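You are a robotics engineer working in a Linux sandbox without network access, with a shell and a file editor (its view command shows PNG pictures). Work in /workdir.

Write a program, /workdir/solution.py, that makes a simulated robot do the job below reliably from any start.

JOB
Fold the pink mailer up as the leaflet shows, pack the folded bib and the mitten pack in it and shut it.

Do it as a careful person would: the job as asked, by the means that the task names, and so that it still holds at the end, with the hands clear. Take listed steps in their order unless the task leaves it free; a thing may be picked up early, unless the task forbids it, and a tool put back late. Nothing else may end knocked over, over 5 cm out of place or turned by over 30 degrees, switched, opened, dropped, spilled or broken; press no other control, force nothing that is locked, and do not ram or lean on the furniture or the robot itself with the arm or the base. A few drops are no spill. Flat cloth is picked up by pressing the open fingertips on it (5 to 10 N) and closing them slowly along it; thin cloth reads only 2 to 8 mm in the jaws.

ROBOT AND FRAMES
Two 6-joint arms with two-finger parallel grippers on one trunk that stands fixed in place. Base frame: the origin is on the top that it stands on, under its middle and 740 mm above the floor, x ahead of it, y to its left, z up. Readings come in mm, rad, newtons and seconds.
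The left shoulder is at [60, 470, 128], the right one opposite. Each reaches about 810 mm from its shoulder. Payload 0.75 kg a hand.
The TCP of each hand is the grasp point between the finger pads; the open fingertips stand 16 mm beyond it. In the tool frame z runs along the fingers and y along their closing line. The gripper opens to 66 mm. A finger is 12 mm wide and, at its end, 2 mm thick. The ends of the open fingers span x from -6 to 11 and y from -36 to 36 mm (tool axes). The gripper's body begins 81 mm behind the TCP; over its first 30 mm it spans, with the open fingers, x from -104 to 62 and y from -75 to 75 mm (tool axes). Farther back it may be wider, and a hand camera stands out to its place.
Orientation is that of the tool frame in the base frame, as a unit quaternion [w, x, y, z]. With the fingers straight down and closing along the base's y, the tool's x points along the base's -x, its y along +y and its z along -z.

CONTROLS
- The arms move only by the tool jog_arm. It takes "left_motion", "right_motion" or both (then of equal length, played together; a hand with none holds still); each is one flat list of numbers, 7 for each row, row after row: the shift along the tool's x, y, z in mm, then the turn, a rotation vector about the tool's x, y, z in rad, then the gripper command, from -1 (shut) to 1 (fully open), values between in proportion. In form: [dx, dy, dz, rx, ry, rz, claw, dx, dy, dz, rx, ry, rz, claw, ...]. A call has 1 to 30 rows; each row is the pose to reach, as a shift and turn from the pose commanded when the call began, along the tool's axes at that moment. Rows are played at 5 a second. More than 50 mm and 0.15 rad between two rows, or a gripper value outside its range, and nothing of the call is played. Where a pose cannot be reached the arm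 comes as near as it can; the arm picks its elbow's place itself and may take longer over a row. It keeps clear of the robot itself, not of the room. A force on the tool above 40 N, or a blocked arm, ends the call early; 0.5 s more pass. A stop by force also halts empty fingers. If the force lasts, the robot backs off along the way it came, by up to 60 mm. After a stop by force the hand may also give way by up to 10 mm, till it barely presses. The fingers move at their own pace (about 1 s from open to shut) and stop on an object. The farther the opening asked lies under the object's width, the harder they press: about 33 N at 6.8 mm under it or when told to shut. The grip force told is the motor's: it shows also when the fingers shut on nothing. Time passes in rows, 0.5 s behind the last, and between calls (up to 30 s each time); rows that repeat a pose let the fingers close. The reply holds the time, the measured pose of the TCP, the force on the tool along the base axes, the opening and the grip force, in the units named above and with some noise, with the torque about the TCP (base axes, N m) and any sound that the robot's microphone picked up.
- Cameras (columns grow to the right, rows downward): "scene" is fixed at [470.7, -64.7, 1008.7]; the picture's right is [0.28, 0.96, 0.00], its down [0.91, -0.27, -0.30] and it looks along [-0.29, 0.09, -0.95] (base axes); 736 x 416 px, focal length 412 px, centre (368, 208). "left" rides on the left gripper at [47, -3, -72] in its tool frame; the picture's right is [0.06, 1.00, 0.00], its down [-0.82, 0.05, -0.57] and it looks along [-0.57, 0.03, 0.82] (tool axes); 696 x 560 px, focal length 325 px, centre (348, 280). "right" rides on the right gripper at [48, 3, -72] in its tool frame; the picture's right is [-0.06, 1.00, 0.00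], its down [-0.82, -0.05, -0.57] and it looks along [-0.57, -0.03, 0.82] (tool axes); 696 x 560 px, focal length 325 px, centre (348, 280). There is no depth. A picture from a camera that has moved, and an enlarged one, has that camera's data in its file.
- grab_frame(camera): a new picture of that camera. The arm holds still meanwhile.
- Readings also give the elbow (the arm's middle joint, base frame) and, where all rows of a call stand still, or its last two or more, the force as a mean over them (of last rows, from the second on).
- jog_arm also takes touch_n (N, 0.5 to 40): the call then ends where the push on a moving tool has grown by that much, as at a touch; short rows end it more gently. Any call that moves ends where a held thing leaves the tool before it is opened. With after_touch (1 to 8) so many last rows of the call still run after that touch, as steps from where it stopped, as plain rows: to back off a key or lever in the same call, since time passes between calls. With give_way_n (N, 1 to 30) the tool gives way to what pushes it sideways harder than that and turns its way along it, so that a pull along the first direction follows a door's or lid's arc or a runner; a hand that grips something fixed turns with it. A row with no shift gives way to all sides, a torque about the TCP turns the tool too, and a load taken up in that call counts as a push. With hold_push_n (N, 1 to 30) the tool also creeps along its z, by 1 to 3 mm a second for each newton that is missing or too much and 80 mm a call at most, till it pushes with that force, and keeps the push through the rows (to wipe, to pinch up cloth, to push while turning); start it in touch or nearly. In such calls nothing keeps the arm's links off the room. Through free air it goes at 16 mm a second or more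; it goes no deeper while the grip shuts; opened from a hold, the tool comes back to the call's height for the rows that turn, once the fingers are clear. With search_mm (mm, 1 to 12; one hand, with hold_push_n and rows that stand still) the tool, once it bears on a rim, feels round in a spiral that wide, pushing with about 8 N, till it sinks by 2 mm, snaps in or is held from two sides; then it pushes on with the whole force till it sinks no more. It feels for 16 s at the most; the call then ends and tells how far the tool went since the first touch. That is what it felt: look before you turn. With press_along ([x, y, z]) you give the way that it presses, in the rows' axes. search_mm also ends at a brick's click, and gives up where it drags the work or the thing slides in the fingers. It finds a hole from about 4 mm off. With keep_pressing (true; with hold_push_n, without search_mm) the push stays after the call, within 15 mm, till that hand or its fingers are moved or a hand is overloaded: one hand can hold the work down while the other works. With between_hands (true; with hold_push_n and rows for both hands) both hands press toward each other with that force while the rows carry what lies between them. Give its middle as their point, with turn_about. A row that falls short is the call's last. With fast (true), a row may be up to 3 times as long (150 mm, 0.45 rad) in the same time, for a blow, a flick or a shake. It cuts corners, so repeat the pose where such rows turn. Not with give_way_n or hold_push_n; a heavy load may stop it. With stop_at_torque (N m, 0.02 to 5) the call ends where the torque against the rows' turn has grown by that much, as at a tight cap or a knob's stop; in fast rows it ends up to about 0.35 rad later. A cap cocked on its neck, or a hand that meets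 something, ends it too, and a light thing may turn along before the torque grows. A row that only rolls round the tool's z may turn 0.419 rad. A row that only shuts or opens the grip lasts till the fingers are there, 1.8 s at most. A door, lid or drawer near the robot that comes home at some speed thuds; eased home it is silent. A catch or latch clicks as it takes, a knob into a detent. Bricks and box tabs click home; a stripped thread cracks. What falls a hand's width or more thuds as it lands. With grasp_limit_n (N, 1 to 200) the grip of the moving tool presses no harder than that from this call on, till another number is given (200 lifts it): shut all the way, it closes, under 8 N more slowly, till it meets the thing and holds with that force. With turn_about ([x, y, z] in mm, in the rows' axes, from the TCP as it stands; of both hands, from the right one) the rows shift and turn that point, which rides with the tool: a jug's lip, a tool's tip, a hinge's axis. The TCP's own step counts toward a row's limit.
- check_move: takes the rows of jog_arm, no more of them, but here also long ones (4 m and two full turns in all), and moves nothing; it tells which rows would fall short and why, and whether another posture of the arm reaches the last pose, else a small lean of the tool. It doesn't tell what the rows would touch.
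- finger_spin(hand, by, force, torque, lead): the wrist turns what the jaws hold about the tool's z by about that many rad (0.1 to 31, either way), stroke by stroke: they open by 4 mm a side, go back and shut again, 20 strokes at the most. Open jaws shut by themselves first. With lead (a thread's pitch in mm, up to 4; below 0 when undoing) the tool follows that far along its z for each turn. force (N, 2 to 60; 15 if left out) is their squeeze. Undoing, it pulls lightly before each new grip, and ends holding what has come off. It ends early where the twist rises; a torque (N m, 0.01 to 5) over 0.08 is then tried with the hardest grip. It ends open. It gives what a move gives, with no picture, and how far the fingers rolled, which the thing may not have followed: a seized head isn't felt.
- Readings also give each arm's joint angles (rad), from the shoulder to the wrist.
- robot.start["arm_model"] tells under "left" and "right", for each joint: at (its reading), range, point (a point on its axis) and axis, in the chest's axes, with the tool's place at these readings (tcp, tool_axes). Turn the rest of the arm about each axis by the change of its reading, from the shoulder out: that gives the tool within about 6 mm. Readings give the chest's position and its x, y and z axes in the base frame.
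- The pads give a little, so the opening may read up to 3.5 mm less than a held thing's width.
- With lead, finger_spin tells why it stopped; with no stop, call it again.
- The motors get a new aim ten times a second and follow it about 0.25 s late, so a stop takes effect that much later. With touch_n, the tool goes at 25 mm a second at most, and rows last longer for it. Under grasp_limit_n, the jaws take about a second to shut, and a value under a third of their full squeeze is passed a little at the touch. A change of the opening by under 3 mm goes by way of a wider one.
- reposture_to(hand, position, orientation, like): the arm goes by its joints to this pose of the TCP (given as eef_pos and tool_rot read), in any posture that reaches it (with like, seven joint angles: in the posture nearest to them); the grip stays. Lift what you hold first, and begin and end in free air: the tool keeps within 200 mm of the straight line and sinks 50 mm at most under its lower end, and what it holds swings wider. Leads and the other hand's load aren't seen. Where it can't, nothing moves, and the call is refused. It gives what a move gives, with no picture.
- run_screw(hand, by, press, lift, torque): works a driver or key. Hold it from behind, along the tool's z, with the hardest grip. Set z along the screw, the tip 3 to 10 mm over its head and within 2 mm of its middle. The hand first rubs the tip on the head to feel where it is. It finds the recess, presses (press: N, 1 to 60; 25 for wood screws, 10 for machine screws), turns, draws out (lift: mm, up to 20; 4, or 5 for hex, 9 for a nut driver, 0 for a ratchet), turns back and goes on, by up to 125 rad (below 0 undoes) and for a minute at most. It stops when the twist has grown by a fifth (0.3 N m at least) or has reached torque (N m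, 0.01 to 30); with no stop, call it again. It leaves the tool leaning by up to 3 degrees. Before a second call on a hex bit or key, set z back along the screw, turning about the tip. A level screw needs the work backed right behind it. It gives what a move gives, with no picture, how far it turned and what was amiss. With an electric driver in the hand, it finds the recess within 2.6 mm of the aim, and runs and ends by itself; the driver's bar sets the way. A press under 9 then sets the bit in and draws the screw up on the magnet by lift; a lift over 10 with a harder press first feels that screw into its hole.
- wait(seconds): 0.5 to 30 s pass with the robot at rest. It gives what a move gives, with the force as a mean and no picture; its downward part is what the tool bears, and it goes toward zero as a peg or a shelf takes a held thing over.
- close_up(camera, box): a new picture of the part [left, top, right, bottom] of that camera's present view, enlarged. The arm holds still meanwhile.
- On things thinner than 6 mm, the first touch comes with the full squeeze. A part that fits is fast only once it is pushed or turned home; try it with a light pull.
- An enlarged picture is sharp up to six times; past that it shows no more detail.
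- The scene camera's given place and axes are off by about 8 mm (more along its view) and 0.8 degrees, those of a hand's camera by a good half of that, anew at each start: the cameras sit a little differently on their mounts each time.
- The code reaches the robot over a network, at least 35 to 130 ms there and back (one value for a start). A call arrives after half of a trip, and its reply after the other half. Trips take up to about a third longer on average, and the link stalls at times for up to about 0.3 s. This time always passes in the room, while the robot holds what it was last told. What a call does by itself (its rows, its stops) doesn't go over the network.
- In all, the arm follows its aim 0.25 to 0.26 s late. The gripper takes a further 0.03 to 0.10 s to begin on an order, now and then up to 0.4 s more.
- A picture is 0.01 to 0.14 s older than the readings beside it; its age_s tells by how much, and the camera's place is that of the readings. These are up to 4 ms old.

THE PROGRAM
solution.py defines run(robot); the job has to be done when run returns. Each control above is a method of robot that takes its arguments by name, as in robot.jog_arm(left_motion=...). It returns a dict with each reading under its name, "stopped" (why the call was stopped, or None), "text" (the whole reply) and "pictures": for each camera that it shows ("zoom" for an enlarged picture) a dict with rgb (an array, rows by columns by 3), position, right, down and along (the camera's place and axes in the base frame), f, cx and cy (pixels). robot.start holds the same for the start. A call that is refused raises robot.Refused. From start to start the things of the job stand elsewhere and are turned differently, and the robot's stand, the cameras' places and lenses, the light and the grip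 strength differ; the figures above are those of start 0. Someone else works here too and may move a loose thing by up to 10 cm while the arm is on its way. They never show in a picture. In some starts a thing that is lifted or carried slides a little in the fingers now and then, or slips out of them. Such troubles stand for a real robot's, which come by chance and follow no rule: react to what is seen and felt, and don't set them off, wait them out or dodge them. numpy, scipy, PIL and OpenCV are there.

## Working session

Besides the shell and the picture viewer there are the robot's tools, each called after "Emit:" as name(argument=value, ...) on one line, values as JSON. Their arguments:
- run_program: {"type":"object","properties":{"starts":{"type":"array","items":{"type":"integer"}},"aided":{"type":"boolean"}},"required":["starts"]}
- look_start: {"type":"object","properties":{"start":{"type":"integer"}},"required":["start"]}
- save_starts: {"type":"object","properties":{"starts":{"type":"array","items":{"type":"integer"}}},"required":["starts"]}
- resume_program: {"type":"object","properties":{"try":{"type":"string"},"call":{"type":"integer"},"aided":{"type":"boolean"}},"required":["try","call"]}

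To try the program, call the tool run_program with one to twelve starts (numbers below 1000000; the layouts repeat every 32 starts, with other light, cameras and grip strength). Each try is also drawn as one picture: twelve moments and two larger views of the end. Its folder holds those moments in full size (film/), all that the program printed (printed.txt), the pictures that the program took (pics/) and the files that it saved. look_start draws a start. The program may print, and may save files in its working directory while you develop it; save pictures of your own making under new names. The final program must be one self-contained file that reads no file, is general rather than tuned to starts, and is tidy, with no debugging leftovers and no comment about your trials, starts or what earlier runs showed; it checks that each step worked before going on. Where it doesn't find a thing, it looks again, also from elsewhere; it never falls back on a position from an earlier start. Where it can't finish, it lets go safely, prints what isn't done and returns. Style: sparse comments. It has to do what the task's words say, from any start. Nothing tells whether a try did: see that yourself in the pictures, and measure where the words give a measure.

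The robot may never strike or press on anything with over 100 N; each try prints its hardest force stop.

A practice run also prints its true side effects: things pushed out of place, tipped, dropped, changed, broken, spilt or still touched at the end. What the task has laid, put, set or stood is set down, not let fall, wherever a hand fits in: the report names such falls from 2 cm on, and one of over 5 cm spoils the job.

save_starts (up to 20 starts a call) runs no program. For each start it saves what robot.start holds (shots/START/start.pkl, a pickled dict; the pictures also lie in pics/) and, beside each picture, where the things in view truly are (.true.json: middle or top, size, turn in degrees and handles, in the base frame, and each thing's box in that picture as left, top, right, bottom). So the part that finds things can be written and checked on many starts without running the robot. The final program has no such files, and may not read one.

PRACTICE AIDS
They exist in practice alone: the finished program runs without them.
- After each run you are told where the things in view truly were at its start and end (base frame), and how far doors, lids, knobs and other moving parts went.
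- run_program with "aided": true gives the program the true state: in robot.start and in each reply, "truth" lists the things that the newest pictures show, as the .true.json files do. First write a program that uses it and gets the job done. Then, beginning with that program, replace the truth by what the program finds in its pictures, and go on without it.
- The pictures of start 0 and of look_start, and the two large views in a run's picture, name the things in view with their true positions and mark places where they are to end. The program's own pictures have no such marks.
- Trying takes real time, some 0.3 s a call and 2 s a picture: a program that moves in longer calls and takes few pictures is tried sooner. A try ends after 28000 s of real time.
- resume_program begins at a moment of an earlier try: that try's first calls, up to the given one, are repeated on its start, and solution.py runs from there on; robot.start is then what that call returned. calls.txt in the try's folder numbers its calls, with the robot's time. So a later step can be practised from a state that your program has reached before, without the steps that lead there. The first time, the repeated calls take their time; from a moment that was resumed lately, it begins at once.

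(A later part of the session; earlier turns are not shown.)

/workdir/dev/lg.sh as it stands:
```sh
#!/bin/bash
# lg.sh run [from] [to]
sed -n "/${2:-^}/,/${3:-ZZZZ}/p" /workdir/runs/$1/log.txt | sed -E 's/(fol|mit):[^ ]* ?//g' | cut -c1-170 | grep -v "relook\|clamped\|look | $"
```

Emit:
run_program(starts=[1,2,3,6,9,13,20,27], aided=true)

```text
start 1: the program ran to its end; ended at 987 s after 382 calls; force stops 0; side effects: none; picture: runs/056_start1/film.png
truly, at the start (base frame, mm): pink mailer middle [287.0, -10.0, 2.0], turned 80.0 degrees; folded bib middle [71.0, -292.0, 9.0], turned -64.0 degrees; pink mailer inside top [283.0, -9.0, 3.0], turned 80.0 degrees; mitten pack middle [228.0, 258.0, 9.0], turned 164.0 degrees; pink mailer left outer wall middle [266.0, -128.0, 2.0], turned to -0.0 degrees (shut 90.0, open 0.0); pink mailer left wall top middle [259.0, -162.0, 2.0], turned to 0.0 degrees (shut 90.0, open 0.0); pink mailer left back ear middle [185.0, -102.0, 2.0], turned to 0.0 degrees (shut 90.0, open 0.0); pink mailer left inner wall middle [253.0, -196.0, 2.0], turned to 0.0 degrees (shut 90.0, open 0.0); pink mailer left front ear middle [350.0, -132.0, 2.0], turned to -0.0 degrees (shut 90.0, open 0.0); pink mailer right outer wall middle [308.0, 108.0, 2.0], turned to -0.0 degrees (shut 90.0, open 0.0); pink mailer back wall middle [203.0, 5.0, 2.0], turned to -0.0 degrees (shut 90.0, open 0.0); pink mailer right wall top middle [314.0, 142.0, 2.0], turned to 0.0 degrees (shut 90.0, open 0.0); pink mailer front wall middle [371.0, -25.0, 2.0], turned to 0.0 degrees (shut 90.0, open 0.0); pink mailer right front ear middle [389.0, 82.0, 2.0], turned to -0.0 degrees (shut 90.0, open 0.0); pink mailer right inner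 wall middle [320.0, 176.0, 2.0], turned to 0.0 degrees (shut 90.0, open 0.0); pink mailer left lid wing middle [102.0, -79.0, 2.0], turned to 0.0 degrees (shut 90.0, open 0.0)
truly, at the end (base frame, mm): pink mailer middle [215.0, 3.0, 2.0], turned 84.0 degrees; folded bib middle [229.0, -453.0, 9.0], turned 180.0 degrees; pink mailer inside top [211.0, 4.0, 3.0], turned 84.0 degrees; mitten pack middle [230.0, 453.0, 9.0], turned -179.0 degrees; pink mailer right inner wall middle [228.0, 127.0, 76.0], turned to 66.2 degrees (shut 90.0, open 0.0); pink mailer right wall top middle [229.0, 140.0, 46.0], turned to 12.4 degrees (shut 90.0, open 0.0); pink mailer left inner wall middle [197.0, -185.0, 3.0], turned to -0.1 degrees (shut 90.0, open 0.0); pink mailer right lid wing middle [147.0, 111.0, 115.0], turned to 0.8 degrees (shut 90.0, open 0.0); pink mailer left wall top middle [200.0, -151.0, 2.0], turned to -0.1 degrees (shut 90.0, open 0.0); pink mailer right outer wall middle [226.0, 115.0, 22.0], turned to 41.4 degrees (shut 90.0, open 0.0); pink mailer left lid wing middle [127.0, -89.0, 115.0], turned to 0.9 degrees (shut 90.0, open 0.0); pink mailer right front ear middle [258.0, 85.0, 35.0], turned to 89.2 degrees (shut 90.0, open 0.0); pink mailer left front ear middle [242.0, -84.0, 35.0], turned to 92.1 degrees (shut 90.0, open 0.0); pink mailer left outer wall middle [204.0, -116.0, 2.0], turned to 0.6 degrees (shut 90.0, open 0.0); pink mailer right back ear middle [187.0, 93.0, 36.0], turned to 85.6 degrees (shut 90.0, open 0.0); pink mailer left back ear middle [170.0, -78.0, 36.0], turned to 89.2 degrees (shut 90.0, open 0.0)
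truly, parts that move: pink mailer left outer wall turns from 90 (shut) to 0 (open) degrees: -0 at the start, -0 to 2.5 on the way, 0.6 at the end; pink mailer left wall top turns from 90 (shut) to 0 (open) degrees: 0 at the start, -0.1 to 0 on the way, -0.1 at the end; pink mailer left back ear turns from 90 (shut) to 0 (open) degrees: 0 at the start, -24.7 to 159.5 on the way, 89.2 at the end; pink mailer left inner wall turns from 90 (shut) to 0 (open) degrees: 0 at the start, -0.1 to 0 on the way, -0.1 at the end; pink mailer left front ear turns from 90 (shut) to 0 (open) degrees: -0 at the start, -25.5 to 161.5 on the way, 92.1 at the end; pink mailer right outer wall turns from 90 (shut) to 0 (open) degrees: -0 at the start, -0 to 92.3 on the way, 41.4 at the end; pink mailer back wall turns from 90 (shut) to 0 (open) degrees: -0 at the start, -1.5 to 144.4 on the way, 77.7 at the end; pink mailer right wall top turns from 90 (shut) to 0 (open) degrees: 0 at the start, -1.4 to 66.7 on the way, 12.4 at the end

start 2: the program ran to its end; ended at 983 s after 384 calls; force stops 0; side effects: none; picture: runs/056_start2/film.png
truly, at the start (base frame, mm): pink mailer middle [265.0, 45.0, 2.0], turned 93.0 degrees; folded bib middle [202.0, -252.0, 9.0], turned 127.0 degrees; pink mailer inside top [261.0, 45.0, 3.0], turned 93.0 degrees; mitten pack middle [50.0, 242.0, 9.0], turned -55.0 degrees; pink mailer left outer wall middle [272.0, -74.0, 2.0], turned to -0.0 degrees (shut 90.0, open 0.0); pink mailer left wall top middle [274.0, -109.0, 2.0], turned to 0.0 degrees (shut 90.0, open 0.0); pink mailer left front ear middle [355.0, -58.0, 2.0], turned to -0.0 degrees (shut 90.0, open 0.0); pink mailer left inner wall middle [276.0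, -143.0, 2.0], turned to 0.0 degrees (shut 90.0, open 0.0); pink mailer left back ear middle [187.0, -68.0, 2.0], turned to 0.0 degrees (shut 90.0, open 0.0); pink mailer right wall top middle [257.0, 200.0, 2.0], turned to 0.0 degrees (shut 90.0, open 0.0); pink mailer right outer wall middle [258.0, 165.0, 2.0], turned to -0.0 degrees (shut 90.0, open 0.0); pink mailer front wall middle [350.0, 50.0, 2.0], turned to 0.0 degrees (shut 90.0, open 0.0); pink mailer right inner wall middle [255.0, 234.0, 2.0], turned to 0.0 degrees (shut 90.0, open 0.0); pink mailer right front ear middle [343.0, 159.0, 2.0], turned to -0.0 degrees (shut 90.0, open 0.0); pink mailer back wall middle [180.0, 40.0, 2.0], turned to -0.0 degrees (shut 90.0, open 0.0); pink mailer right back ear middle [175.0, 149.0, 2.0], turned to 0.0 degrees (shut 90.0, open 0.0)
truly, at the end (base frame, mm): pink mailer middle [217.0, 7.0, 2.0], turned 83.0 degrees; folded bib middle [226.0, -446.0, 9.0], turned 0.0 degrees; pink mailer inside top [213.0, 7.0, 3.0], turned 83.0 degrees; mitten pack middle [230.0, 458.0, 9.0], turned 0.0 degrees; pink mailer right inner wall middle [230.0, 123.0, 77.0], turned to 68.0 degrees (shut 90.0, open 0.0); pink mailer right wall top middle [232.0, 140.0, 50.0], turned to 12.7 degrees (shut 90.0, open 0.0); pink mailer left inner wall middle [195.0, -181.0, 3.0], turned to -0.0 degrees (shut 90.0, open 0.0); pink mailer right lid wing middle [153.0, 115.0, 115.0], turned to 0.9 degrees (shut 90.0, open 0.0); pink mailer left wall top middle [199.0, -147.0, 2.0], turned to 0.0 degrees (shut 90.0, open 0.0); pink mailer right outer wall middle [229.0, 116.0, 24.0], turned to 45.8 degrees (shut 90.0, open 0.0); pink mailer left lid wing middle [130.0, -84.0, 115.0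], turned to 0.9 degrees (shut 90.0, open 0.0); pink mailer left front ear middle [242.0, -81.0, 35.0], turned to 92.7 degrees (shut 90.0, open 0.0); pink mailer right front ear middle [261.0, 88.0, 35.0], turned to 87.0 degrees (shut 90.0, open 0.0); pink mailer left outer wall middle [203.0, -113.0, 2.0], turned to 0.6 degrees (shut 90.0, open 0.0); pink mailer right back ear middle [190.0, 97.0, 36.0], turned to 85.8 degrees (shut 90.0, open 0.0); pink mailer left back ear middle [171.0, -74.0, 36.0], turned to 88.4 degrees (shut 90.0, open 0.0)
truly, parts that move: pink mailer left outer wall turns from 90 (shut) to 0 (open) degrees: -0 at the start, -0.1 to 2 on the way, 0.6 at the end; pink mailer left wall top turns from 90 (shut) to 0 (open) degrees: 0 at the start, 0 to 0.5 on the way, 0 at the end; pink mailer left front ear turns from 90 (shut) to 0 (open) degrees: -0 at the start, -16.8 to 161.5 on the way, 92.7 at the end; pink mailer left inner wall turns from 90 (shut) to 0 (open) degrees: 0 at the start, 0 to 0.3 on the way, -0 at the end; pink mailer left back ear turns from 90 (shut) to 0 (open) degrees: 0 at the start, -18.6 to 158.8 on the way, 88.4 at the end; pink mailer right wall top turns from 90 (shut) to 0 (open) degrees: 0 at the start, -0.4 to 64.7 on the way, 12.7 at the end; pink mailer right outer wall turns from 90 (shut) to 0 (open) degrees: -0 at the start, -0 to 92.6 on the way, 45.8 at the end; pink mailer front wall turns from 90 (shut) to 0 (open) degrees: 0 at the start, -0.1 to 144.2 on the way, 81.7 at the end

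start 3: the program ran to its end; ended at 996 s after 386 calls; force stops 0; side effects: none; picture: runs/056_start3/film.png
truly, at the start (base frame, mm): pink mailer middle [238.0, 10.0, 2.0], turned 94.0 degrees; folded bib middle [68.0, -264.0, 9.0], turned -169.0 degrees; pink mailer inside top [234.0, 9.0, 3.0], turned 94.0 degrees; mitten pack middle [58.0, 320.0, 9.0], turned 35.0 degrees; pink mailer left outer wall middle [247.0, -110.0, 2.0], turned to -0.0 degrees (shut 90.0, open 0.0); pink mailer left front ear middle [330.0, -92.0, 2.0], turned to -0.0 degrees (shut 90.0, open 0.0); pink mailer left wall top middle [250.0, -145.0, 2.0], turned to 0.0 degrees (shut 90.0, open 0.0); pink mailer right front ear middle [313.0, 125.0, 2.0], turned to -0.0 degrees (shut 90.0, open 0.0); pink mailer right inner wall middle [223.0, 198.0, 2.0], turned to 0.0 degrees (shut 90.0, open 0.0); pink mailer left inner wall middle [252.0, -179.0, 2.0], turned to 0.0 degrees (shut 90.0, open 0.0); pink mailer left back ear middle [162.0, -105.0, 2.0], turned to 0.0 degrees (shut 90.0, open 0.0); pink mailer right wall top middle [226.0, 164.0, 2.0], turned to 0.0 degrees (shut 90.0, open 0.0); pink mailer front wall middle [323.0, 16.0, 2.0], turned to 0.0 degrees (shut 90.0, open 0.0); pink mailer right outer wall middle [229.0, 129.0, 2.0], turned to -0.0 degrees (shut 90.0, open 0.0); pink mailer back wall middle [152.0, 3.0, 2.0], turned to -0.0 degrees (shut 90.0, open 0.0); pink mailer left lid wing middle [76.0, -103.0, 2.0], turned to 0.0 degrees (shut 90.0, open 0.0)
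truly, at the end (base frame, mm): pink mailer middle [209.0, -1.0, 2.0], turned 85.0 degrees; folded bib middle [220.0, -455.0, 9.0], turned 179.0 degrees; pink mailer inside top [205.0, -1.0, 3.0], turned 85.0 degrees; mitten pack middle [229.0, 449.0, 9.0], turned -180.0 degrees; pink mailer left inner wall middle [192.0, -189.0, 3.0], turned to 0.1 degrees (shut 90.0, open 0.0); pink mailer right wall top middle [220.0, 126.0, 55.0], turned to 33.5 degrees (shut 90.0, open 0.0); pink mailer right lid wing middle [145.0, 105.0, 116.0], turned to 0.9 degrees (shut 90.0, open 0.0); pink mailer right inner wall middle [217.0, 98.0, 69.0], turned to 73.0 degrees (shut 90.0, open 0.0); pink mailer left wall top middle [195.0, -155.0, 2.0], turned to 0.1 degrees (shut 90.0, open 0.0); pink mailer left lid wing middle [128.0, -95.0, 116.0], turned to 0.8 degrees (shut 90.0, open 0.0); pink mailer right outer wall middle [218.0, 106.0, 26.0], turned to 51.9 degrees (shut 90.0, open 0.0); pink mailer left front ear middle [235.0, -87.0, 34.0], turned to 93.3 degrees (shut 90.0, open 0.0); pink mailer left outer wall middle [198.0, -121.0, 2.0], turned to 0.6 degrees (shut 90.0, open 0.0); pink mailer right front ear middle [250.0, 80.0, 34.0], turned to 91.6 degrees (shut 90.0, open 0.0); pink mailer right back ear middle [181.0, 87.0, 35.0], turned to 89.4 degrees (shut 90.0, open 0.0); pink mailer left back ear middle [166.0, -83.0, 35.0], turned to 88.2 degrees (shut 90.0, open 0.0)
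truly, parts that move: pink mailer left outer wall turns from 90 (shut) to 0 (open) degrees: -0 at the start, -0.1 to 2.1 on the way, 0.6 at the end; pink mailer left front ear turns from 90 (shut) to 0 (open) degrees: -0 at the start, -16.6 to 160.3 on the way, 93.3 at the end; pink mailer left wall top turns from 90 (shut) to 0 (open) degrees: 0 at the start, 0 to 0.5 on the way, 0.1 at the end; pink mailer right front ear turns from 90 (shut) to 0 (open) degrees: -0 at the start, -24.3 to 158 on the way, 91.6 at the end; pink mailer right inner wall turns from 90 (shut) to 0 (open) degrees: 0 at the start, 0 to 123.4 on the way, 73 at the end; pink mailer left inner wall turns from 90 (shut) to 0 (open) degrees: 0 at the start, 0 to 0.3 on the way, 0.1 at the end; pink mailer left back ear turns from 90 (shut) to 0 (open) degrees: 0 at the start, -17.3 to 164.8 on the way, 88.2 at the end; pink mailer right wall top turns from 90 (shut) to 0 (open) degrees: 0 at the start, 0 to 66.2 on the way, 33.5 at the end

start 6: the program ran to its end; ended at 831 s after 314 calls; force stops 0; side effects: none; picture: runs/056_start6/film.png
truly, at the start (base frame, mm): pink mailer middle [193.0, -96.0, 2.0], turned 124.0 degrees; pink mailer inside top [190.0, -98.0, 3.0], turned 124.0 degrees; mitten pack middle [155.0, 290.0, 9.0], turned 89.0 degrees; pink mailer front wall middle [263.0, -48.0, 2.0], turned to 0.0 degrees (shut 90.0, open 0.0); pink mailer right front ear middle [201.0, 42.0, 2.0], turned to -0.0 degrees (shut 90.0, open 0.0); pink mailer left front ear middle [324.0, -138.0, 2.0], turned to -0.0 degrees (shut 90.0, open 0.0); pink mailer right outer wall middle [125.0, 3.0, 2.0], turned to -0.0 degrees (shut 90.0, open 0.0); pink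 mailer left outer wall middle [261.0, -195.0, 2.0], turned to -0.0 degrees (shut 90.0, open 0.0); pink mailer right wall top middle [105.0, 32.0, 2.0], turned to 0.0 degrees (shut 90.0, open 0.0); pink mailer back wall middle [122.0, -144.0, 2.0], turned to -0.0 degrees (shut 90.0, open 0.0); pink mailer left wall top middle [281.0, -223.0, 2.0], turned to 0.0 degrees (shut 90.0, open 0.0); pink mailer right inner wall middle [86.0, 60.0, 2.0], turned to 0.0 degrees (shut 90.0, open 0.0); pink mailer right back ear middle [62.0, -54.0, 2.0], turned to 0.0 degrees (shut 90.0, open 0.0); pink mailer left inner wall middle [300.0, -252.0, 2.0], turned to 0.0 degrees (shut 90.0, open 0.0); pink mailer left back ear middle [185.0, -233.0, 2.0], turned to 0.0 degrees (shut 90.0, open 0.0); pink mailer lid middle [53.0, -192.0, 2.0], turned to -0.0 degrees (shut 90.0, open 0.0)
truly, at the end (base frame, mm): pink mailer middle [213.0, 0.0, 2.0], turned 85.0 degrees; folded bib middle [226.0, -452.0, 9.0], turned -180.0 degrees; pink mailer inside top [209.0, 1.0, 3.0], turned 85.0 degrees; mitten pack middle [224.0, 450.0, 9.0], turned -179.0 degrees; pink mailer right inner wall middle [225.0, 121.0, 76.0], turned to 66.6 degrees (shut 90.0, open 0.0); pink mailer right wall top middle [226.0, 136.0, 47.0], turned to 13.8 degrees (shut 90.0, open 0.0); pink mailer left inner wall middle [195.0, -188.0, 3.0], turned to -0.0 degrees (shut 90.0, open 0.0); pink mailer right lid wing middle [141.0, 108.0, 114.0], turned to 1.1 degrees (shut 90.0, open 0.0); pink mailer left wall top middle [199.0, -154.0, 2.0], turned to 0.1 degrees (shut 90.0, open 0.0); pink mailer right outer wall middle [224.0, 111.0, 23.0], turned to 42.8 degrees (shut 90.0, open 0.0); pink mailer left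 lid wing middle [122.0, -92.0, 114.0], turned to 1.0 degrees (shut 90.0, open 0.0); pink mailer left front ear middle [240.0, -86.0, 35.0], turned to 93.7 degrees (shut 90.0, open 0.0); pink mailer left outer wall middle [202.0, -119.0, 2.0], turned to 0.7 degrees (shut 90.0, open 0.0); pink mailer right front ear middle [256.0, 80.0, 35.0], turned to 92.3 degrees (shut 90.0, open 0.0); pink mailer right back ear middle [183.0, 90.0, 37.0], turned to 85.9 degrees (shut 90.0, open 0.0); pink mailer left back ear middle [167.0, -80.0, 37.0], turned to 92.0 degrees (shut 90.0, open 0.0)
truly, parts that move: pink mailer front wall turns from 90 (shut) to 0 (open) degrees: 0 at the start, 0 to 143.6 on the way, 81.7 at the end; pink mailer right front ear turns from 90 (shut) to 0 (open) degrees: -0 at the start, -24.8 to 161.7 on the way, 92.3 at the end; pink mailer left front ear turns from 90 (shut) to 0 (open) degrees: -0 at the start, -14.9 to 160.3 on the way, 93.7 at the end; pink mailer right outer wall turns from 90 (shut) to 0 (open) degrees: -0 at the start, -0 to 93.1 on the way, 42.8 at the end; pink mailer left outer wall turns from 90 (shut) to 0 (open) degrees: -0 at the start, -0.1 to 2.1 on the way, 0.7 at the end; pink mailer right wall top turns from 90 (shut) to 0 (open) degrees: 0 at the start, 0 to 65.8 on the way, 13.8 at the end; pink mailer back wall turns from 90 (shut) to 0 (open) degrees: -0 at the start, -2.2 to 143.9 on the way, 75.8 at the end; pink mailer left wall top turns from 90 (shut) to 0 (open) degrees: 0 at the start, 0 to 0.3 on the way, 0.1 at the end

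start 9: the program ran to its end; ended at 947 s after 367 calls; force stops 0; side effects: none; picture: runs/056_start9/film.png
truly, at the start (base frame, mm): pink mailer middle [191.0, -3.0, 2.0], turned 114.0 degrees; folded bib middle [156.0, -333.0, 9.0], turned -127.0 degrees; pink mailer inside top [188.0, -5.0, 3.0], turned 114.0 degrees; mitten pack middle [178.0, 308.0, 9.0], turned 115.0 degrees; pink mailer front wall middle [269.0, 31.0, 2.0], turned to 0.0 degrees (shut 90.0, open 0.0); pink mailer right front ear middle [225.0, 130.0, 2.0], turned to -0.0 degrees (shut 90.0, open 0.0); pink mailer left front ear middle [312.0, -69.0, 2.0], turned to -0.0 degrees (shut 90.0, open 0.0); pink mailer left wall top middle [253.0, -145.0, 2.0], turned to 0.0 degrees (shut 90.0, open 0.0); pink mailer left inner wall middle [267.0, -176.0, 2.0], turned to 0.0 degrees (shut 90.0, open 0.0); pink mailer left outer wall middle [239.0, -113.0, 2.0], turned to -0.0 degrees (shut 90.0, open 0.0); pink mailer right outer wall middle [143.0, 107.0, 2.0], turned to -0.0 degrees (shut 90.0, open 0.0); pink mailer left back ear middle [158.0, -136.0, 2.0], turned to 0.0 degrees (shut 90.0, open 0.0); pink mailer right wall top middle [129.0, 139.0, 2.0], turned to 0.0 degrees (shut 90.0, open 0.0); pink mailer right inner wall middle [115.0, 170.0, 2.0], turned to 0.0 degrees (shut 90.0, open 0.0); pink mailer back wall middle [113.0, -37.0, 2.0], turned to -0.0 degrees (shut 90.0, open 0.0); pink mailer right back ear middle [71.0, 63.0, 2.0], turned to 0.0 degrees (shut 90.0, open 0.0)
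truly, at the end (base frame, mm): pink mailer middle [221.0, 1.0, 2.0], turned 87.0 degrees; folded bib middle [226.0, -452.0, 9.0], turned 179.0 degrees; pink mailer inside top [217.0, 1.0, 3.0], turned 87.0 degrees; mitten pack middle [227.0, 449.0, 9.0], turned -180.0 degrees; pink mailer left inner wall middle [212.0, -188.0, 2.0], turned to -0.0 degrees (shut 90.0, open 0.0); pink mailer right wall top middle [227.0, 128.0, 55.0], turned to 32.5 degrees (shut 90.0, open 0.0); pink mailer right lid wing middle [154.0, 104.0, 116.0], turned to 0.9 degrees (shut 90.0, open 0.0); pink mailer right inner wall middle [226.0, 100.0, 69.0], turned to 73.7 degrees (shut 90.0, open 0.0); pink mailer left wall top middle [214.0, -154.0, 2.0], turned to 0.0 degrees (shut 90.0, open 0.0); pink mailer left lid wing middle [145.0, -96.0, 116.0], turned to 0.9 degrees (shut 90.0, open 0.0); pink mailer right outer wall middle [226.0, 109.0, 26.0], turned to 51.8 degrees (shut 90.0, open 0.0); pink mailer left outer wall middle [215.0, -119.0, 2.0], turned to 0.5 degrees (shut 90.0, open 0.0); pink mailer right front ear middle [259.0, 84.0, 34.0], turned to 90.3 degrees (shut 90.0, open 0.0); pink mailer left front ear middle [251.0, -85.0, 34.0], turned to 91.4 degrees (shut 90.0, open 0.0); pink mailer right back ear middle [190.0, 87.0, 35.0], turned to 91.2 degrees (shut 90.0, open 0.0); pink mailer left back ear middle [182.0, -84.0, 35.0], turned to 86.7 degrees (shut 90.0, open 0.0)
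truly, parts that move: pink mailer front wall turns from 90 (shut) to 0 (open) degrees: 0 at the start, -0.5 to 143.7 on the way, 82.6 at the end; pink mailer right front ear turns from 90 (shut) to 0 (open) degrees: -0 at the start, -25.1 to 160.5 on the way, 90.3 at the end; pink mailer left front ear turns from 90 (shut) to 0 (open) degrees: -0 at the start, -15 to 159.6 on the way, 91.4 at the end; pink mailer left wall top turns from 90 (shut) to 0 (open) degrees: 0 at the start, 0 to 0.1 on the way, 0 at the end; pink mailer left inner wall turns from 90 (shut) to 0 (open) degrees: 0 at the start, -0.1 to 0 on the way, -0 at the end; pink mailer left outer wall turns from 90 (shut) to 0 (open) degrees: -0 at the start, -0.2 to 2.2 on the way, 0.5 at the end; pink mailer right outer wall turns from 90 (shut) to 0 (open) degrees: -0 at the start, -0 to 92.6 on the way, 51.8 at the end; pink mailer left back ear turns from 90 (shut) to 0 (open) degrees: 0 at the start, -19.3 to 161.4 on the way, 86.7 at the end

start 13: the program ran to its end; ended at 809 s after 308 calls; force stops 0; side effects: none; picture: runs/056_start13/film.png
truly, at the start (base frame, mm): pink mailer middle [187.0, 24.0, 2.0], turned 64.0 degrees; folded bib middle [302.0, -236.0, 9.0], turned -102.0 degrees; pink mailer inside top [184.0, 26.0, 3.0], turned 64.0 degrees; mitten pack middle [198.0, 307.0, 9.0], turned 75.0 degrees; pink mailer front wall middle [264.0, -13.0, 2.0], turned to 0.0 degrees (shut 90.0, open 0.0); pink mailer left front ear middle [215.0, -111.0, 2.0], turned to -0.0 degrees (shut 90.0, open 0.0); pink mailer right front ear middle [310.0, 85.0, 2.0], turned to -0.0 degrees (shut 90.0, open 0.0); pink mailer left outer wall middle [135.0, -84.0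, 2.0], turned to -0.0 degrees (shut 90.0, open 0.0); pink mailer left wall top middle [119.0, -115.0, 2.0], turned to 0.0 degrees (shut 90.0, open 0.0); pink mailer right outer wall middle [240.0, 132.0, 2.0], turned to -0.0 degrees (shut 90.0, open 0.0); pink mailer left inner wall middle [104.0, -146.0, 2.0], turned to 0.0 degrees (shut 90.0, open 0.0); pink mailer right inner wall middle [270.0, 194.0, 2.0], turned to 0.0 degrees (shut 90.0, open 0.0); pink mailer back wall middle [110.0, 62.0, 2.0], turned to -0.0 degrees (shut 90.0, open 0.0); pink mailer right wall top middle [255.0, 163.0, 2.0], turned to 0.0 degrees (shut 90.0, open 0.0); pink mailer left back ear middle [64.0, -37.0, 2.0], turned to 0.0 degrees (shut 90.0, open 0.0); pink mailer right back ear middle [159.0, 159.0, 2.0], turned to 0.0 degrees (shut 90.0, open 0.0)
truly, at the end (base frame, mm): pink mailer middle [217.0, 0.0, 2.0], turned 85.0 degrees; folded bib middle [230.0, -455.0, 9.0], turned 180.0 degrees; pink mailer inside top [213.0, 1.0, 3.0], turned 85.0 degrees; mitten pack middle [232.0, 449.0, 9.0], turned -180.0 degrees; pink mailer right wall top middle [229.0, 127.0, 55.0], turned to 21.4 degrees (shut 90.0, open 0.0); pink mailer left inner wall middle [200.0, -188.0, 2.0], turned to -0.0 degrees (shut 90.0, open 0.0); pink mailer right inner wall middle [227.0, 103.0, 77.0], turned to 68.3 degrees (shut 90.0, open 0.0); pink mailer right lid wing middle [145.0, 108.0, 114.0], turned to 1.0 degrees (shut 90.0, open 0.0); pink mailer left wall top middle [203.0, -154.0, 2.0], turned to 0.0 degrees (shut 90.0, open 0.0); pink mailer right outer wall middle [227.0, 107.0, 27.0], turned to 53.0 degrees (shut 90.0, open 0.0); pink mailer left lid wing middle [126.0, -92.0, 114.0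], turned to 1.1 degrees (shut 90.0, open 0.0); pink mailer left front ear middle [244.0, -86.0, 35.0], turned to 93.5 degrees (shut 90.0, open 0.0); pink mailer right front ear middle [260.0, 81.0, 35.0], turned to 91.7 degrees (shut 90.0, open 0.0); pink mailer left outer wall middle [206.0, -119.0, 2.0], turned to 0.1 degrees (shut 90.0, open 0.0); pink mailer right back ear middle [187.0, 90.0, 37.0], turned to 86.2 degrees (shut 90.0, open 0.0); pink mailer left back ear middle [171.0, -80.0, 37.0], turned to 92.1 degrees (shut 90.0, open 0.0)
truly, parts that move: pink mailer front wall turns from 90 (shut) to 0 (open) degrees: 0 at the start, 0 to 143.9 on the way, 81.5 at the end; pink mailer left front ear turns from 90 (shut) to 0 (open) degrees: -0 at the start, -24.5 to 163.3 on the way, 93.5 at the end; pink mailer right front ear turns from 90 (shut) to 0 (open) degrees: -0 at the start, -15.6 to 164 on the way, 91.7 at the end; pink mailer left outer wall turns from 90 (shut) to 0 (open) degrees: -0 at the start, -0 to 1.9 on the way, 0.1 at the end; pink mailer left wall top turns from 90 (shut) to 0 (open) degrees: 0 at the start, 0 to 0.1 on the way, 0 at the end; pink mailer right outer wall turns from 90 (shut) to 0 (open) degrees: -0 at the start, -0 to 92.7 on the way, 53 at the end; pink mailer left inner wall turns from 90 (shut) to 0 (open) degrees: 0 at the start, 0 to 0 on the way, -0 at the end; pink mailer right inner wall turns from 90 (shut) to 0 (open) degrees: 0 at the start, 0 to 117.7 on the way, 68.3 at the end

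start 20: the program ran to its end; ended at 979 s after 376 calls; force stops 0; side effects: none; picture: runs/056_start20/film.png
truly, at the start (base frame, mm): pink mailer middle [152.0, -13.0, 2.0], turned 107.0 degrees; folded bib middle [110.0, -302.0, 9.0], turned 113.0 degrees; pink mailer inside top [148.0, -14.0, 3.0], turned 107.0 degrees; mitten pack middle [57.0, 288.0, 9.0], turned 30.0 degrees; pink mailer front wall middle [233.0, 12.0, 2.0], turned to 0.0 degrees (shut 90.0, open 0.0); pink mailer left front ear middle [264.0, -92.0, 2.0], turned to -0.0 degrees (shut 90.0, open 0.0); pink mailer right front ear middle [199.0, 116.0, 2.0], turned to -0.0 degrees (shut 90.0, open 0.0); pink mailer left inner wall middle [208.0, -194.0, 2.0], turned to 0.0 degrees (shut 90.0, open 0.0); pink mailer left wall top middle [198.0, -161.0, 2.0], turned to 0.0 degrees (shut 90.0, open 0.0); pink mailer left outer wall middle [188.0, -128.0, 2.0], turned to -0.0 degrees (shut 90.0, open 0.0); pink mailer right outer wall middle [116.0, 101.0, 2.0], turned to -0.0 degrees (shut 90.0, open 0.0); pink mailer left back ear middle [104.0, -142.0, 2.0], turned to 0.0 degrees (shut 90.0, open 0.0); pink mailer right wall top middle [105.0, 135.0, 2.0], turned to 0.0 degrees (shut 90.0, open 0.0); pink mailer right inner wall middle [95.0, 167.0, 2.0], turned to 0.0 degrees (shut 90.0, open 0.0); pink mailer back wall middle [70.0, -39.0, 2.0], turned to -0.0 degrees (shut 90.0, open 0.0); pink mailer right back ear middle [39.0, 66.0, 2.0], turned to 0.0 degrees (shut 90.0, open 0.0)
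truly, at the end (base frame, mm): pink mailer middle [208.0, -2.0, 2.0], turned 85.0 degrees; folded bib middle [221.0, -455.0, 9.0], turned -1.0 degrees; pink mailer inside top [204.0, -1.0, 3.0], turned 85.0 degrees; mitten pack middle [224.0, 449.0, 9.0], turned 180.0 degrees; pink mailer left inner wall middle [190.0, -190.0, 3.0], turned to 0.0 degrees (shut 90.0, open 0.0); pink mailer right wall top middle [220.0, 127.0, 54.0], turned to 32.1 degrees (shut 90.0, open 0.0); pink mailer right lid wing middle [146.0, 105.0, 116.0], turned to 0.9 degrees (shut 90.0, open 0.0); pink mailer right inner wall middle [217.0, 99.0, 70.0], turned to 73.3 degrees (shut 90.0, open 0.0); pink mailer left wall top middle [193.0, -156.0, 2.0], turned to 0.1 degrees (shut 90.0, open 0.0); pink mailer left lid wing middle [127.0, -95.0, 116.0], turned to 0.8 degrees (shut 90.0, open 0.0); pink mailer right outer wall middle [218.0, 106.0, 26.0], turned to 50.5 degrees (shut 90.0, open 0.0); pink mailer left front ear middle [234.0, -89.0, 34.0], turned to 90.3 degrees (shut 90.0, open 0.0); pink mailer left outer wall middle [197.0, -121.0, 2.0], turned to 0.6 degrees (shut 90.0, open 0.0); pink mailer right front ear middle [250.0, 80.0, 34.0], turned to 89.4 degrees (shut 90.0, open 0.0); pink mailer right back ear middle [181.0, 88.0, 35.0], turned to 86.5 degrees (shut 90.0, open 0.0); pink mailer left back ear middle [165.0, -84.0, 35.0], turned to 88.2 degrees (shut 90.0, open 0.0)
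truly, parts that move: pink mailer front wall turns from 90 (shut) to 0 (open) degrees: 0 at the start, -0.6 to 144.2 on the way, 82.6 at the end; pink mailer left front ear turns from 90 (shut) to 0 (open) degrees: -0 at the start, -16.6 to 157.6 on the way, 90.3 at the end; pink mailer right front ear turns from 90 (shut) to 0 (open) degrees: -0 at the start, -24.9 to 159.3 on the way, 89.4 at the end; pink mailer left inner wall turns from 90 (shut) to 0 (open) degrees: 0 at the start, -0.1 to 0.1 on the way, 0 at the end; pink mailer left wall top turns from 90 (shut) to 0 (open) degrees: 0 at the start, -0.1 to 0.3 on the way, 0.1 at the end; pink mailer left outer wall turns from 90 (shut) to 0 (open) degrees: -0 at the start, -0.1 to 2 on the way, 0.6 at the end; pink mailer right outer wall turns from 90 (shut) to 0 (open) degrees: -0 at the start, -0 to 92.7 on the way, 50.5 at the end; pink mailer left back ear turns from 90 (shut) to 0 (open) degrees: 0 at the start, -18.6 to 160.4 on the way, 88.2 at the end

start 27: the program ran to its end; ended at 929 s after 350 calls; force stops 0; side effects: none; picture: runs/056_start27/film.png
truly, at the start (base frame, mm): pink mailer middle [214.0, -49.0, 2.0], turned 85.0 degrees; folded bib middle [210.0, -365.0, 9.0], turned -110.0 degrees; pink mailer inside top [210.0, -48.0, 3.0], turned 85.0 degrees; mitten pack middle [111.0, 327.0, 9.0], turned 41.0 degrees; pink mailer left front ear middle [288.0, -165.0, 2.0], turned to -0.0 degrees (shut 90.0, open 0.0); pink mailer right front ear middle [308.0, 52.0, 2.0], turned to -0.0 degrees (shut 90.0, open 0.0); pink mailer left wall top middle [200.0, -203.0, 2.0], turned to 0.0 degrees (shut 90.0, open 0.0); pink mailer left inner wall middle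 [197.0, -237.0, 2.0], turned to 0.0 degrees (shut 90.0, open 0.0); pink mailer right wall top middle [229.0, 105.0, 2.0], turned to 0.0 degrees (shut 90.0, open 0.0); pink mailer right outer wall middle [226.0, 71.0, 2.0], turned to -0.0 degrees (shut 90.0, open 0.0); pink mailer left outer wall middle [203.0, -168.0, 2.0], turned to -0.0 degrees (shut 90.0, open 0.0); pink mailer right inner wall middle [232.0, 140.0, 2.0], turned to 0.0 degrees (shut 90.0, open 0.0); pink mailer front wall middle [299.0, -57.0, 2.0], turned to 0.0 degrees (shut 90.0, open 0.0); pink mailer right back ear middle [141.0, 67.0, 2.0], turned to 0.0 degrees (shut 90.0, open 0.0); pink mailer left back ear middle [120.0, -149.0, 2.0], turned to 0.0 degrees (shut 90.0, open 0.0); pink mailer back wall middle [129.0, -41.0, 2.0], turned to -0.0 degrees (shut 90.0, open 0.0)
truly, at the end (base frame, mm): pink mailer middle [219.0, 0.0, 2.0], turned 85.0 degrees; folded bib middle [236.0, -450.0, 9.0], turned 180.0 degrees; pink mailer inside top [215.0, 0.0, 3.0], turned 85.0 degrees; mitten pack middle [231.0, 452.0, 9.0], turned -179.0 degrees; pink mailer left inner wall middle [202.0, -188.0, 3.0], turned to 0.1 degrees (shut 90.0, open 0.0); pink mailer right inner wall middle [228.0, 103.0, 76.0], turned to 73.5 degrees (shut 90.0, open 0.0); pink mailer right lid wing middle [152.0, 106.0, 115.0], turned to 0.9 degrees (shut 90.0, open 0.0); pink mailer left wall top middle [205.0, -154.0, 2.0], turned to 0.1 degrees (shut 90.0, open 0.0); pink mailer left lid wing middle [134.0, -93.0, 115.0], turned to 0.9 degrees (shut 90.0, open 0.0); pink mailer right outer wall middle [228.0, 107.0, 27.0], turned to 52.9 degrees (shut 90.0, open 0.0); pink mailer left front ear middle [246.0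, -87.0, 35.0], turned to 91.8 degrees (shut 90.0, open 0.0); pink mailer left outer wall middle [208.0, -119.0, 2.0], turned to 0.7 degrees (shut 90.0, open 0.0); pink mailer right front ear middle [261.0, 81.0, 35.0], turned to 90.3 degrees (shut 90.0, open 0.0); pink mailer right back ear middle [190.0, 87.0, 36.0], turned to 90.8 degrees (shut 90.0, open 0.0); pink mailer left back ear middle [175.0, -82.0, 36.0], turned to 88.0 degrees (shut 90.0, open 0.0); pink mailer tuck flap middle [127.0, 8.0, 193.0], turned to 0.0 degrees (shut 90.0, open 0.0)
truly, parts that move: pink mailer left front ear turns from 90 (shut) to 0 (open) degrees: -0 at the start, -24.7 to 159.9 on the way, 91.8 at the end; pink mailer right front ear turns from 90 (shut) to 0 (open) degrees: -0 at the start, -17 to 159.7 on the way, 90.3 at the end; pink mailer left wall top turns from 90 (shut) to 0 (open) degrees: 0 at the start, 0 to 0.5 on the way, 0.1 at the end; pink mailer left inner wall turns from 90 (shut) to 0 (open) degrees: 0 at the start, 0 to 0.3 on the way, 0.1 at the end; pink mailer right wall top turns from 90 (shut) to 0 (open) degrees: 0 at the start, -2.3 to 66.6 on the way, 17.7 at the end; pink mailer right outer wall turns from 90 (shut) to 0 (open) degrees: -0 at the start, -0 to 92.7 on the way, 52.9 at the end; pink mailer left outer wall turns from 90 (shut) to 0 (open) degrees: -0 at the start, -0 to 2.1 on the way, 0.7 at the end; pink mailer right inner wall turns from 90 (shut) to 0 (open) degrees: 0 at the start, 0 to 122.9 on the way, 73.5 at the end
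```

```bash
cd /workdir; dev/lg.sh 056_start3 | cut -c1-200 | head -120
```

```text
== find the mailer (1) call 0 t=0
#40 calibrated 8.0,8.0,3.3 | B238,10,2 4°
#41 scene 9.4,0.3,0.0 | 
#44 look x1 243,12,5 ag0.99  | 
== move the packs aside (1) call 44 t=102
#51 seen bib r -190,-263,87 e 1,0,1 P 0,0,0 F2/4 76.9,-261.8,11.2 | 
#53 seen bib r -188,-259,36 e 2,0,1 P 0,0,0 F1/3 76.9,-262.3,12.2 | 
#55 gripped r -188,-260,6 e 2,-1,0 P 0,0,0 F1/4 w51 | 
#56 aside r -50,-461,7 e 1,-1,0 P 0,0,0 F1/2 w51 | 
#69 seen mitten pack l -196,296,85 e 1,0,0 P 0,0,0 F2/2 63.6,323.6,36.0 | 
#71 seen mitten pack l -182,308,37 e 1,0,0 P 0,0,0 F2/2 65.5,323.8,35.5 | 
#73 gripped l -174,312,8 e 1,0,0 P 0,0,0 F3/2 w49 | 
#75 aside l 47,438,8 e 0,0,2 P 0,0,0 F2/1 w49 | 
#79 look x1 243,11,5 ag0.99  | 
== raise the front wall (1) call 79 t=161
#83 look x1 243,11,5 ag0.99  | 
#87 pry l 78,102,12 e 0,0,-1 P 0,-13,0 F23/25 -0.1,133.8,0.3 | B238,8,2
#89 pried l 78,92,43 e -1,-2,3 P 0,-10,-8 F17/22 | Rfront_ear=42
#93 look x1 244,10,5 ag0.99  | Rfront_ear=21
#100 pinched l 87,99,14 e 0,1,0 P 0,0,0 F6/21 w2 | Rfront_ear=40
#105 rolled l 31,102,27 e 2,2,1 P 0,0,-8 F8/2 w2 | B200,-2,2 -11° t1 Lfront_ear=-17 Rback_ear=1 Rfront_ear=-24 Rlid_wing=1 Router=1 front=144
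#113 look x1 202,0,-12 ag0.99 front=83 | B196,-2,2 -12° Lfront_ear=-4 Rfront_ear=3 front=83
== raise the back wall (1) call 113 t=252
#118 look x1 219,48,-46 ag0.99  | B214,46,2 -46°
#126 pinched l -87,99,14 e 1,0,2 P 0,0,0 F4/9 w2 | B216,46,3 t2 Louter=1 Rback_ear=41 Router=1 back=-2 front=91 lid=-0
#133 rolled l -31,102,27 e 1,1,0 P 0,0,-8 F14/1 w2 | B220,46,3 t1 Lback_ear=-17 Llid_wing=1 Rback_ear=-24 back=144 front=82
#142 look x2 217,50,-51 ag0.99 back=82 lid=-2 | B212,49,2 -51° Lback_ear=-5 Rback_ear=0 back=80
== fold in the ears (1) call 142 t=330
#147 look x1 213,2,6 ag0.99  | B207,-1,2 6° back=78 front=90
#154 squeezed r 50,-64,31 e -4,2,-1 P 0,0,0 F3/4 w11 | B205,2,2 5° Lfront_ear=160 Llid_wing=0 Ltop=0 back=77
#158 look x1 211,4,5 ag0.99 rfe=95 | Lfront_ear=94
#167 squeezed r -51,-64,32 e 1,-1,0 P 0,0,0 F3/4 w9 | B206,3,2 Lback_ear=159 Llid_wing=1 back=87
#178 look x1 212,2,6 ag1.00 lfe=2 lbe=1 rfe=95 rbe=94 | B207,0,2 6° Lback_ear=92 back=78 front=83
== fold in the ears (2) call 178 t=437
#183 look x1 214,0,-6 ag0.99  | B208,-3,2 -7° back=77
#190 squeezed l 50,64,31 e -3,0,-1 P 0,0,0 F3/5 w11 | B206,-5,2 -6° Rfront_ear=158
#194 look x1 211,-3,-6 ag0.99 lfe=91 | Rfront_ear=92
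#203 squeezed l -51,64,32 e 0,2,1 P 0,0,0 F3/3 w12 | B206,-6,2 Rback_ear=158 back=88
#214 look x1 211,-3,-6 ag0.98 lfe=90 lbe=91 rfe=94 rbe=94 | B206,-5,2 Rback_ear=93 back=79 front=83
== lock the left side (1) call 214 t=541
#219 look x1 213,-2,-6 ag0.99  | B208,-3,2 -6° back=77
#221 lifted r 53,-30,57 e 0,-1,1 P 0,0,0 F3/7 w2 | B209,-3,18 t13 Louter=2 back=76 front=79
#223 under l 20,173,67 e -1,0,0 P 0,0,1 F4/8 | B208,-3,2 Louter=1 Rinner=6 Router=16 Rtop=6 back=75 front=90
#224 raised l 20,59,124 e 0,-1,0 P 0,-1,0 F5/8 | Router=87 front=89
#225 off l 20,226,74 e 0,-1,1 P 0,0,0 F4/9 | Rinner=1 Router=44 Rtop=1
#226 look x1 213,-2,-6 ag0.99 lo=44 lt=3 li=0 | 
#229 over l 17,65,48 e 1,1,0 P 0,0,-2 F4/10 | Rback_ear=104 Rfront_ear=107 Rinner=26 Router=92 Rtop=66 back=76 front=81
#230 home l 17,85,23 e 1,-2,0 P 0,0,0 F4/8 w16 | Rback_ear=89 Rfront_ear=89 Rinner=116 Router=90 Rtop=53
lock the left side: the inner wall jammed
#234 withdrawn l 17,163,108 e 0,-1,0 P 0,0,0 F5/9 | B208,-2,2 Rback_ear=87 Rfront_ear=90 Rinner=60 Router=52 Rtop=34
#237 withdrawn r 66,-51,90 e -1,-1,0 P 0,0,0 F4/3 w30 | B208,-3,2 front=82
#240 look x1 215,-1,-6 ag0.99 lo=51 lt=50 li=41 !lt50/34 !li41/60 | 
== lock the left side (2) call 240 t=612
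#245 look x1 212,0,-6 ag0.99  !li41/60 | B207,-2,2
#248 over l 17,65,48 e 0,2,-2 P 0,0,-2 F5/8 | B208,-2,2 Rback_ear=89 Rfront_ear=89 Rinner=70 Router=79 Rtop=39 front=82
#249 home l 17,85,23 e -1,-1,0 P 0,0,0 F3/6 w12 | B207,-2,2 Rback_ear=90 Rfront_ear=90 Rinner=123 Router=90 Rtop=51 back=77
#258 upright r -30,-85,37 e -6,0,-1 P 0,0,-7 F3/13 w2 | B208,-3,2 Rinner=120 Rtop=59 back=80
#259 pinched l 17,85,23 e 1,0,0 P 0,0,0 F1/12 w9 | B209,-3,2 Rtop=60 back=81
#260 pressed l 17,85,14 e -2,2,-11 P 0,0,-22 F12/10 w9 | B209,-2,2 -5° Lback_ear=91 Rinner=118 Rtop=61
#261 eased l 17,85,4 e -2,2,-1 P 0,0,-6 F12/11 w8 | Rtop=62
#262 opened l 17,85,4 e -1,3,-1 P 0,0,-6 F15/10 w29 | -6° Rinner=115 Rtop=56
#263 left it l 32,96,97 e -2,0,1 P 0,0,0 F3/9 w30 | B210,-1,2 -5° Lback_ear=90 Louter=1 Rback_ear=89 Rfront_ear=88 Rinner=72 Router=52 Rtop=32 back=82
#266 seated l 14,83,67 e 2,-2,0 P 0,0,-22 F25/7 w2 | B210,0,2 Rback_ear=94 Rfront_ear=93 Rinner=85 Router=53 Rtop=34
#273 look x1 216,1,-4 ag0.99 lo=50 lt=86 li=95 !lt86/32 !li95/72 | B211,0,2 Lback_ear=89 Louter=0 Rback_ear=91 Rfront_ear=90 Rinner=72 Router=51 Rtop=32 back=81 front=83
== lock the left side (3) call 273 t=702
#278 look x1 214,-3,-7 ag0.98  !li95/72 | B209,-4,2 -7° back=78
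#281 over l 17,65,48 e 0,3,-2 P 0,0,-2 F6/11 | B208,-5,2 -6° Rinner=76 Router=78 Rtop=34 front=81
#282 home l 17,85,23 e 1,1,-2 P 0,0,0 F4/9 w11 | B208,-4,2 Rback_ear=90 Rinner=122 Router=90 Rtop=54 back=79
#291 upright r -30,-85,37 e -7,0,1 P 0,0,-7 F2/13 w2 | B207,-5,2 -7° Lback_ear=92 Louter=1 Rinner=119 Rtop=60 back=81
#292 pinched l 17,85,23 e 1,0,-1 P 0,0,0 F1/13 w9 | 
#293 pressed l 17,85,14 e -1,3,-8 P 0,0,-22 F16/10 w9 | B207,-4,2 -6° Lback_ear=91 Rinner=115 Rtop=64 back=82
#294 eased l 17,85,6 e -1,2,0 P 0,0,-6 F14/10 w9 | Rinner=114 Rtop=66
#295 opened l 17,85,6 e -1,2,-3 P 0,0,-6 F8/10 w29 | Rback_ear=89 Rfront_ear=89 Rinner=109 Rtop=62 back=83 front=82
#296 left it l 32,96,97 e 0,0,1 P 0,0,0 F3/8 w30 | B208,-3,2 Lback_ear=90 Rfront_ear=88 Rinner=72 Router=52 Rtop=36 back=84
#299 seated l 14,83,67 e 1,-1,0 P 0,0,-22 F23/9 w2 | B209,-3,2 Rfront_ear=92 Rinner=83 Rtop=35
#306 look x1 213,0,-5 ag0.98 lo=51 lt=86 li=94 !lt86/35 !li94/72 | Lback_ear=89 Rinner=72 Router=51 back=81 front=83
== lock the left side (4) call 306 t=793
#311 look x1 213,-2,-7 ag0.98  !li94/72 | B207,-4,2 -6°
#314 over l 17,65,48 e 0,3,-4 P 0,0,-2 F6/12 | B206,-4,2 Rinner=75 Router=78 Rtop=36 back=78 front=81
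#315 home l 17,85,23 e 1,1,-2 P 0,0,0 F5/10 w11 | B207,-3,2 Rback_ear=90 Rfront_ear=90 Rinner=122 Router=90 Rtop=54 back=79
   STOP stopped in row 4 (left hand): the held thing left the tool; the commanded pose is now the measured one
   STOP stopped in row 2 (left hand): the held thing left the tool; the commanded pose is now the measured one
   STOP stopped in row 4 (left hand): the held thing left the tool; the commanded pose is now the measured one
   STOP stopped in row 2 (left hand): the held thing left the tool; the commanded pose is now the measured one
#329 upright r -30,-85,37 e -7,0,1 P 0,0,-7 F3/14 w2 | B206,-4,2 -7° Lback_ear=92 Rinner=119 Rtop=61 back=81 front=83 lid=-0
#330 pinched l 17,85,23 e -2,0,-3 P 0,0,0 F4/14 w8 | back=82
#331 pressed l 17,85,14 e -1,2,-6 P 0,0,-22 F19/12 w8 | Lback_ear=91 Rinner=115 Rtop=65 back=83
#332 eased l 17,85,8 e -1,2,0 P 0,0,-6 F15/10 w8 | Rinner=114 Rtop=66 back=84
#333 opened l 17,85,8 e -1,4,-5 P 0,0,-6 F9/11 w30 | Rinner=113 Rtop=59
#334 left it l 32,96,97 e 0,0,-1 P 0,0,0 F3/9 w30 | B206,-2,2 -6° Lback_ear=90 Rback_ear=89 Rfront_ear=88 Rinner=73 Router=52 Rtop=36 back=85
#338 seated l 14,83,67 e 1,-2,0 P 0,0,-22 F24/8 w4 | B207,-1,2 Rfront_ear=94 Rinner=83 back=86
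#345 look x1 213,1,-5 ag0.99 lo=50 lt=86 li=94 !lt86/36 !li94/73 | B208,-1,2 -5° Lback_ear=88 Rfront_ear=91 Rinner=73 Router=51 back=81
== lock the left side (5) call 345 t=892
#350 look x1 213,-3,-7 ag0.98  !li94/72 | B208,-5,2 -7° back=78
#353 over l 17,65,48 e 1,2,-3 P 0,0,-2 F7/11 | -6° Rinner=74 Router=79 front=81
   STOP stopped in row 16 (left hand): the held thing left the tool; the commanded pose is now the measured one
#355 home l 17,85,23 e 1,0,0 P 0,0,0 F2/16 w10 | B209,-6,2 Rback_ear=90 Rfront_ear=90 Rinner=120 Router=90 Rtop=58 back=80
   STOP stopped in row 4 (left hand): the held thing left the tool; the commanded pose is now the measured one
   STOP stopped in row 2 (left hand): the held thing left the tool; the commanded pose is now the measured one
   STOP stopped (left hand): the held thing left the tool; the commanded pose is now the measured one
#370 upright r -30,-85,37 e -7,1,2 P 0,0,-7 F0/16 w2 | B207,-5,2 -7° Lback_ear=92 Lfront_ear=93 Rinner=119 Rtop=60 back=81 front=82
#371 pinched l 17,85,23 e 0,2,-1 P 0,0,0 F1/14 w8 | B207,-4,2 -6° Lback_ear=91 back=82
#372 pressed l 17,85,14 e -1,4,-7 P 0,0,-22 F16/13 w8 | Rinner=117 Rtop=63
#373 eased l 17,85,7 e -1,3,0 P 0,0,-6 F12/11 w8 | Rinner=116 Rtop=64 back=83
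#374 opened l 17,85,7 e -2,4,-4 P 0,0,-6 F5/10 w30 | B207,-3,2 Rback_ear=89 Rfront_ear=89 Rinner=110 Rtop=61 back=85
#375 left it l 32,96,97 e -1,1,2 P 0,0,0 F3/10 w30 | B207,-2,2 -5° Lback_ear=89 Louter=1 Rfront_ear=88 Rinner=73 Router=53 Rtop=34 back=86
#379 seated l 14,83,67 e 1,-2,0 P 0,0,-22 F24/9 w2 | Rfront_ear=94 Rinner=84 Router=54
#386 look x1 216,0,-5 ag0.98 lo=51 lt=70 li=27 !lt70/34 !li27/73 | B209,-1,2 Lback_ear=88 Rfront_ear=92 Rinner=73 Router=52 back=81 front=83
== lock the left side (6) call 386 t=995
Not done: lock the left side, lock the right side, pack the bib, pack the mitten pack, crease the flap and the left wing, crease the flap and the right wing, shut the lid
```

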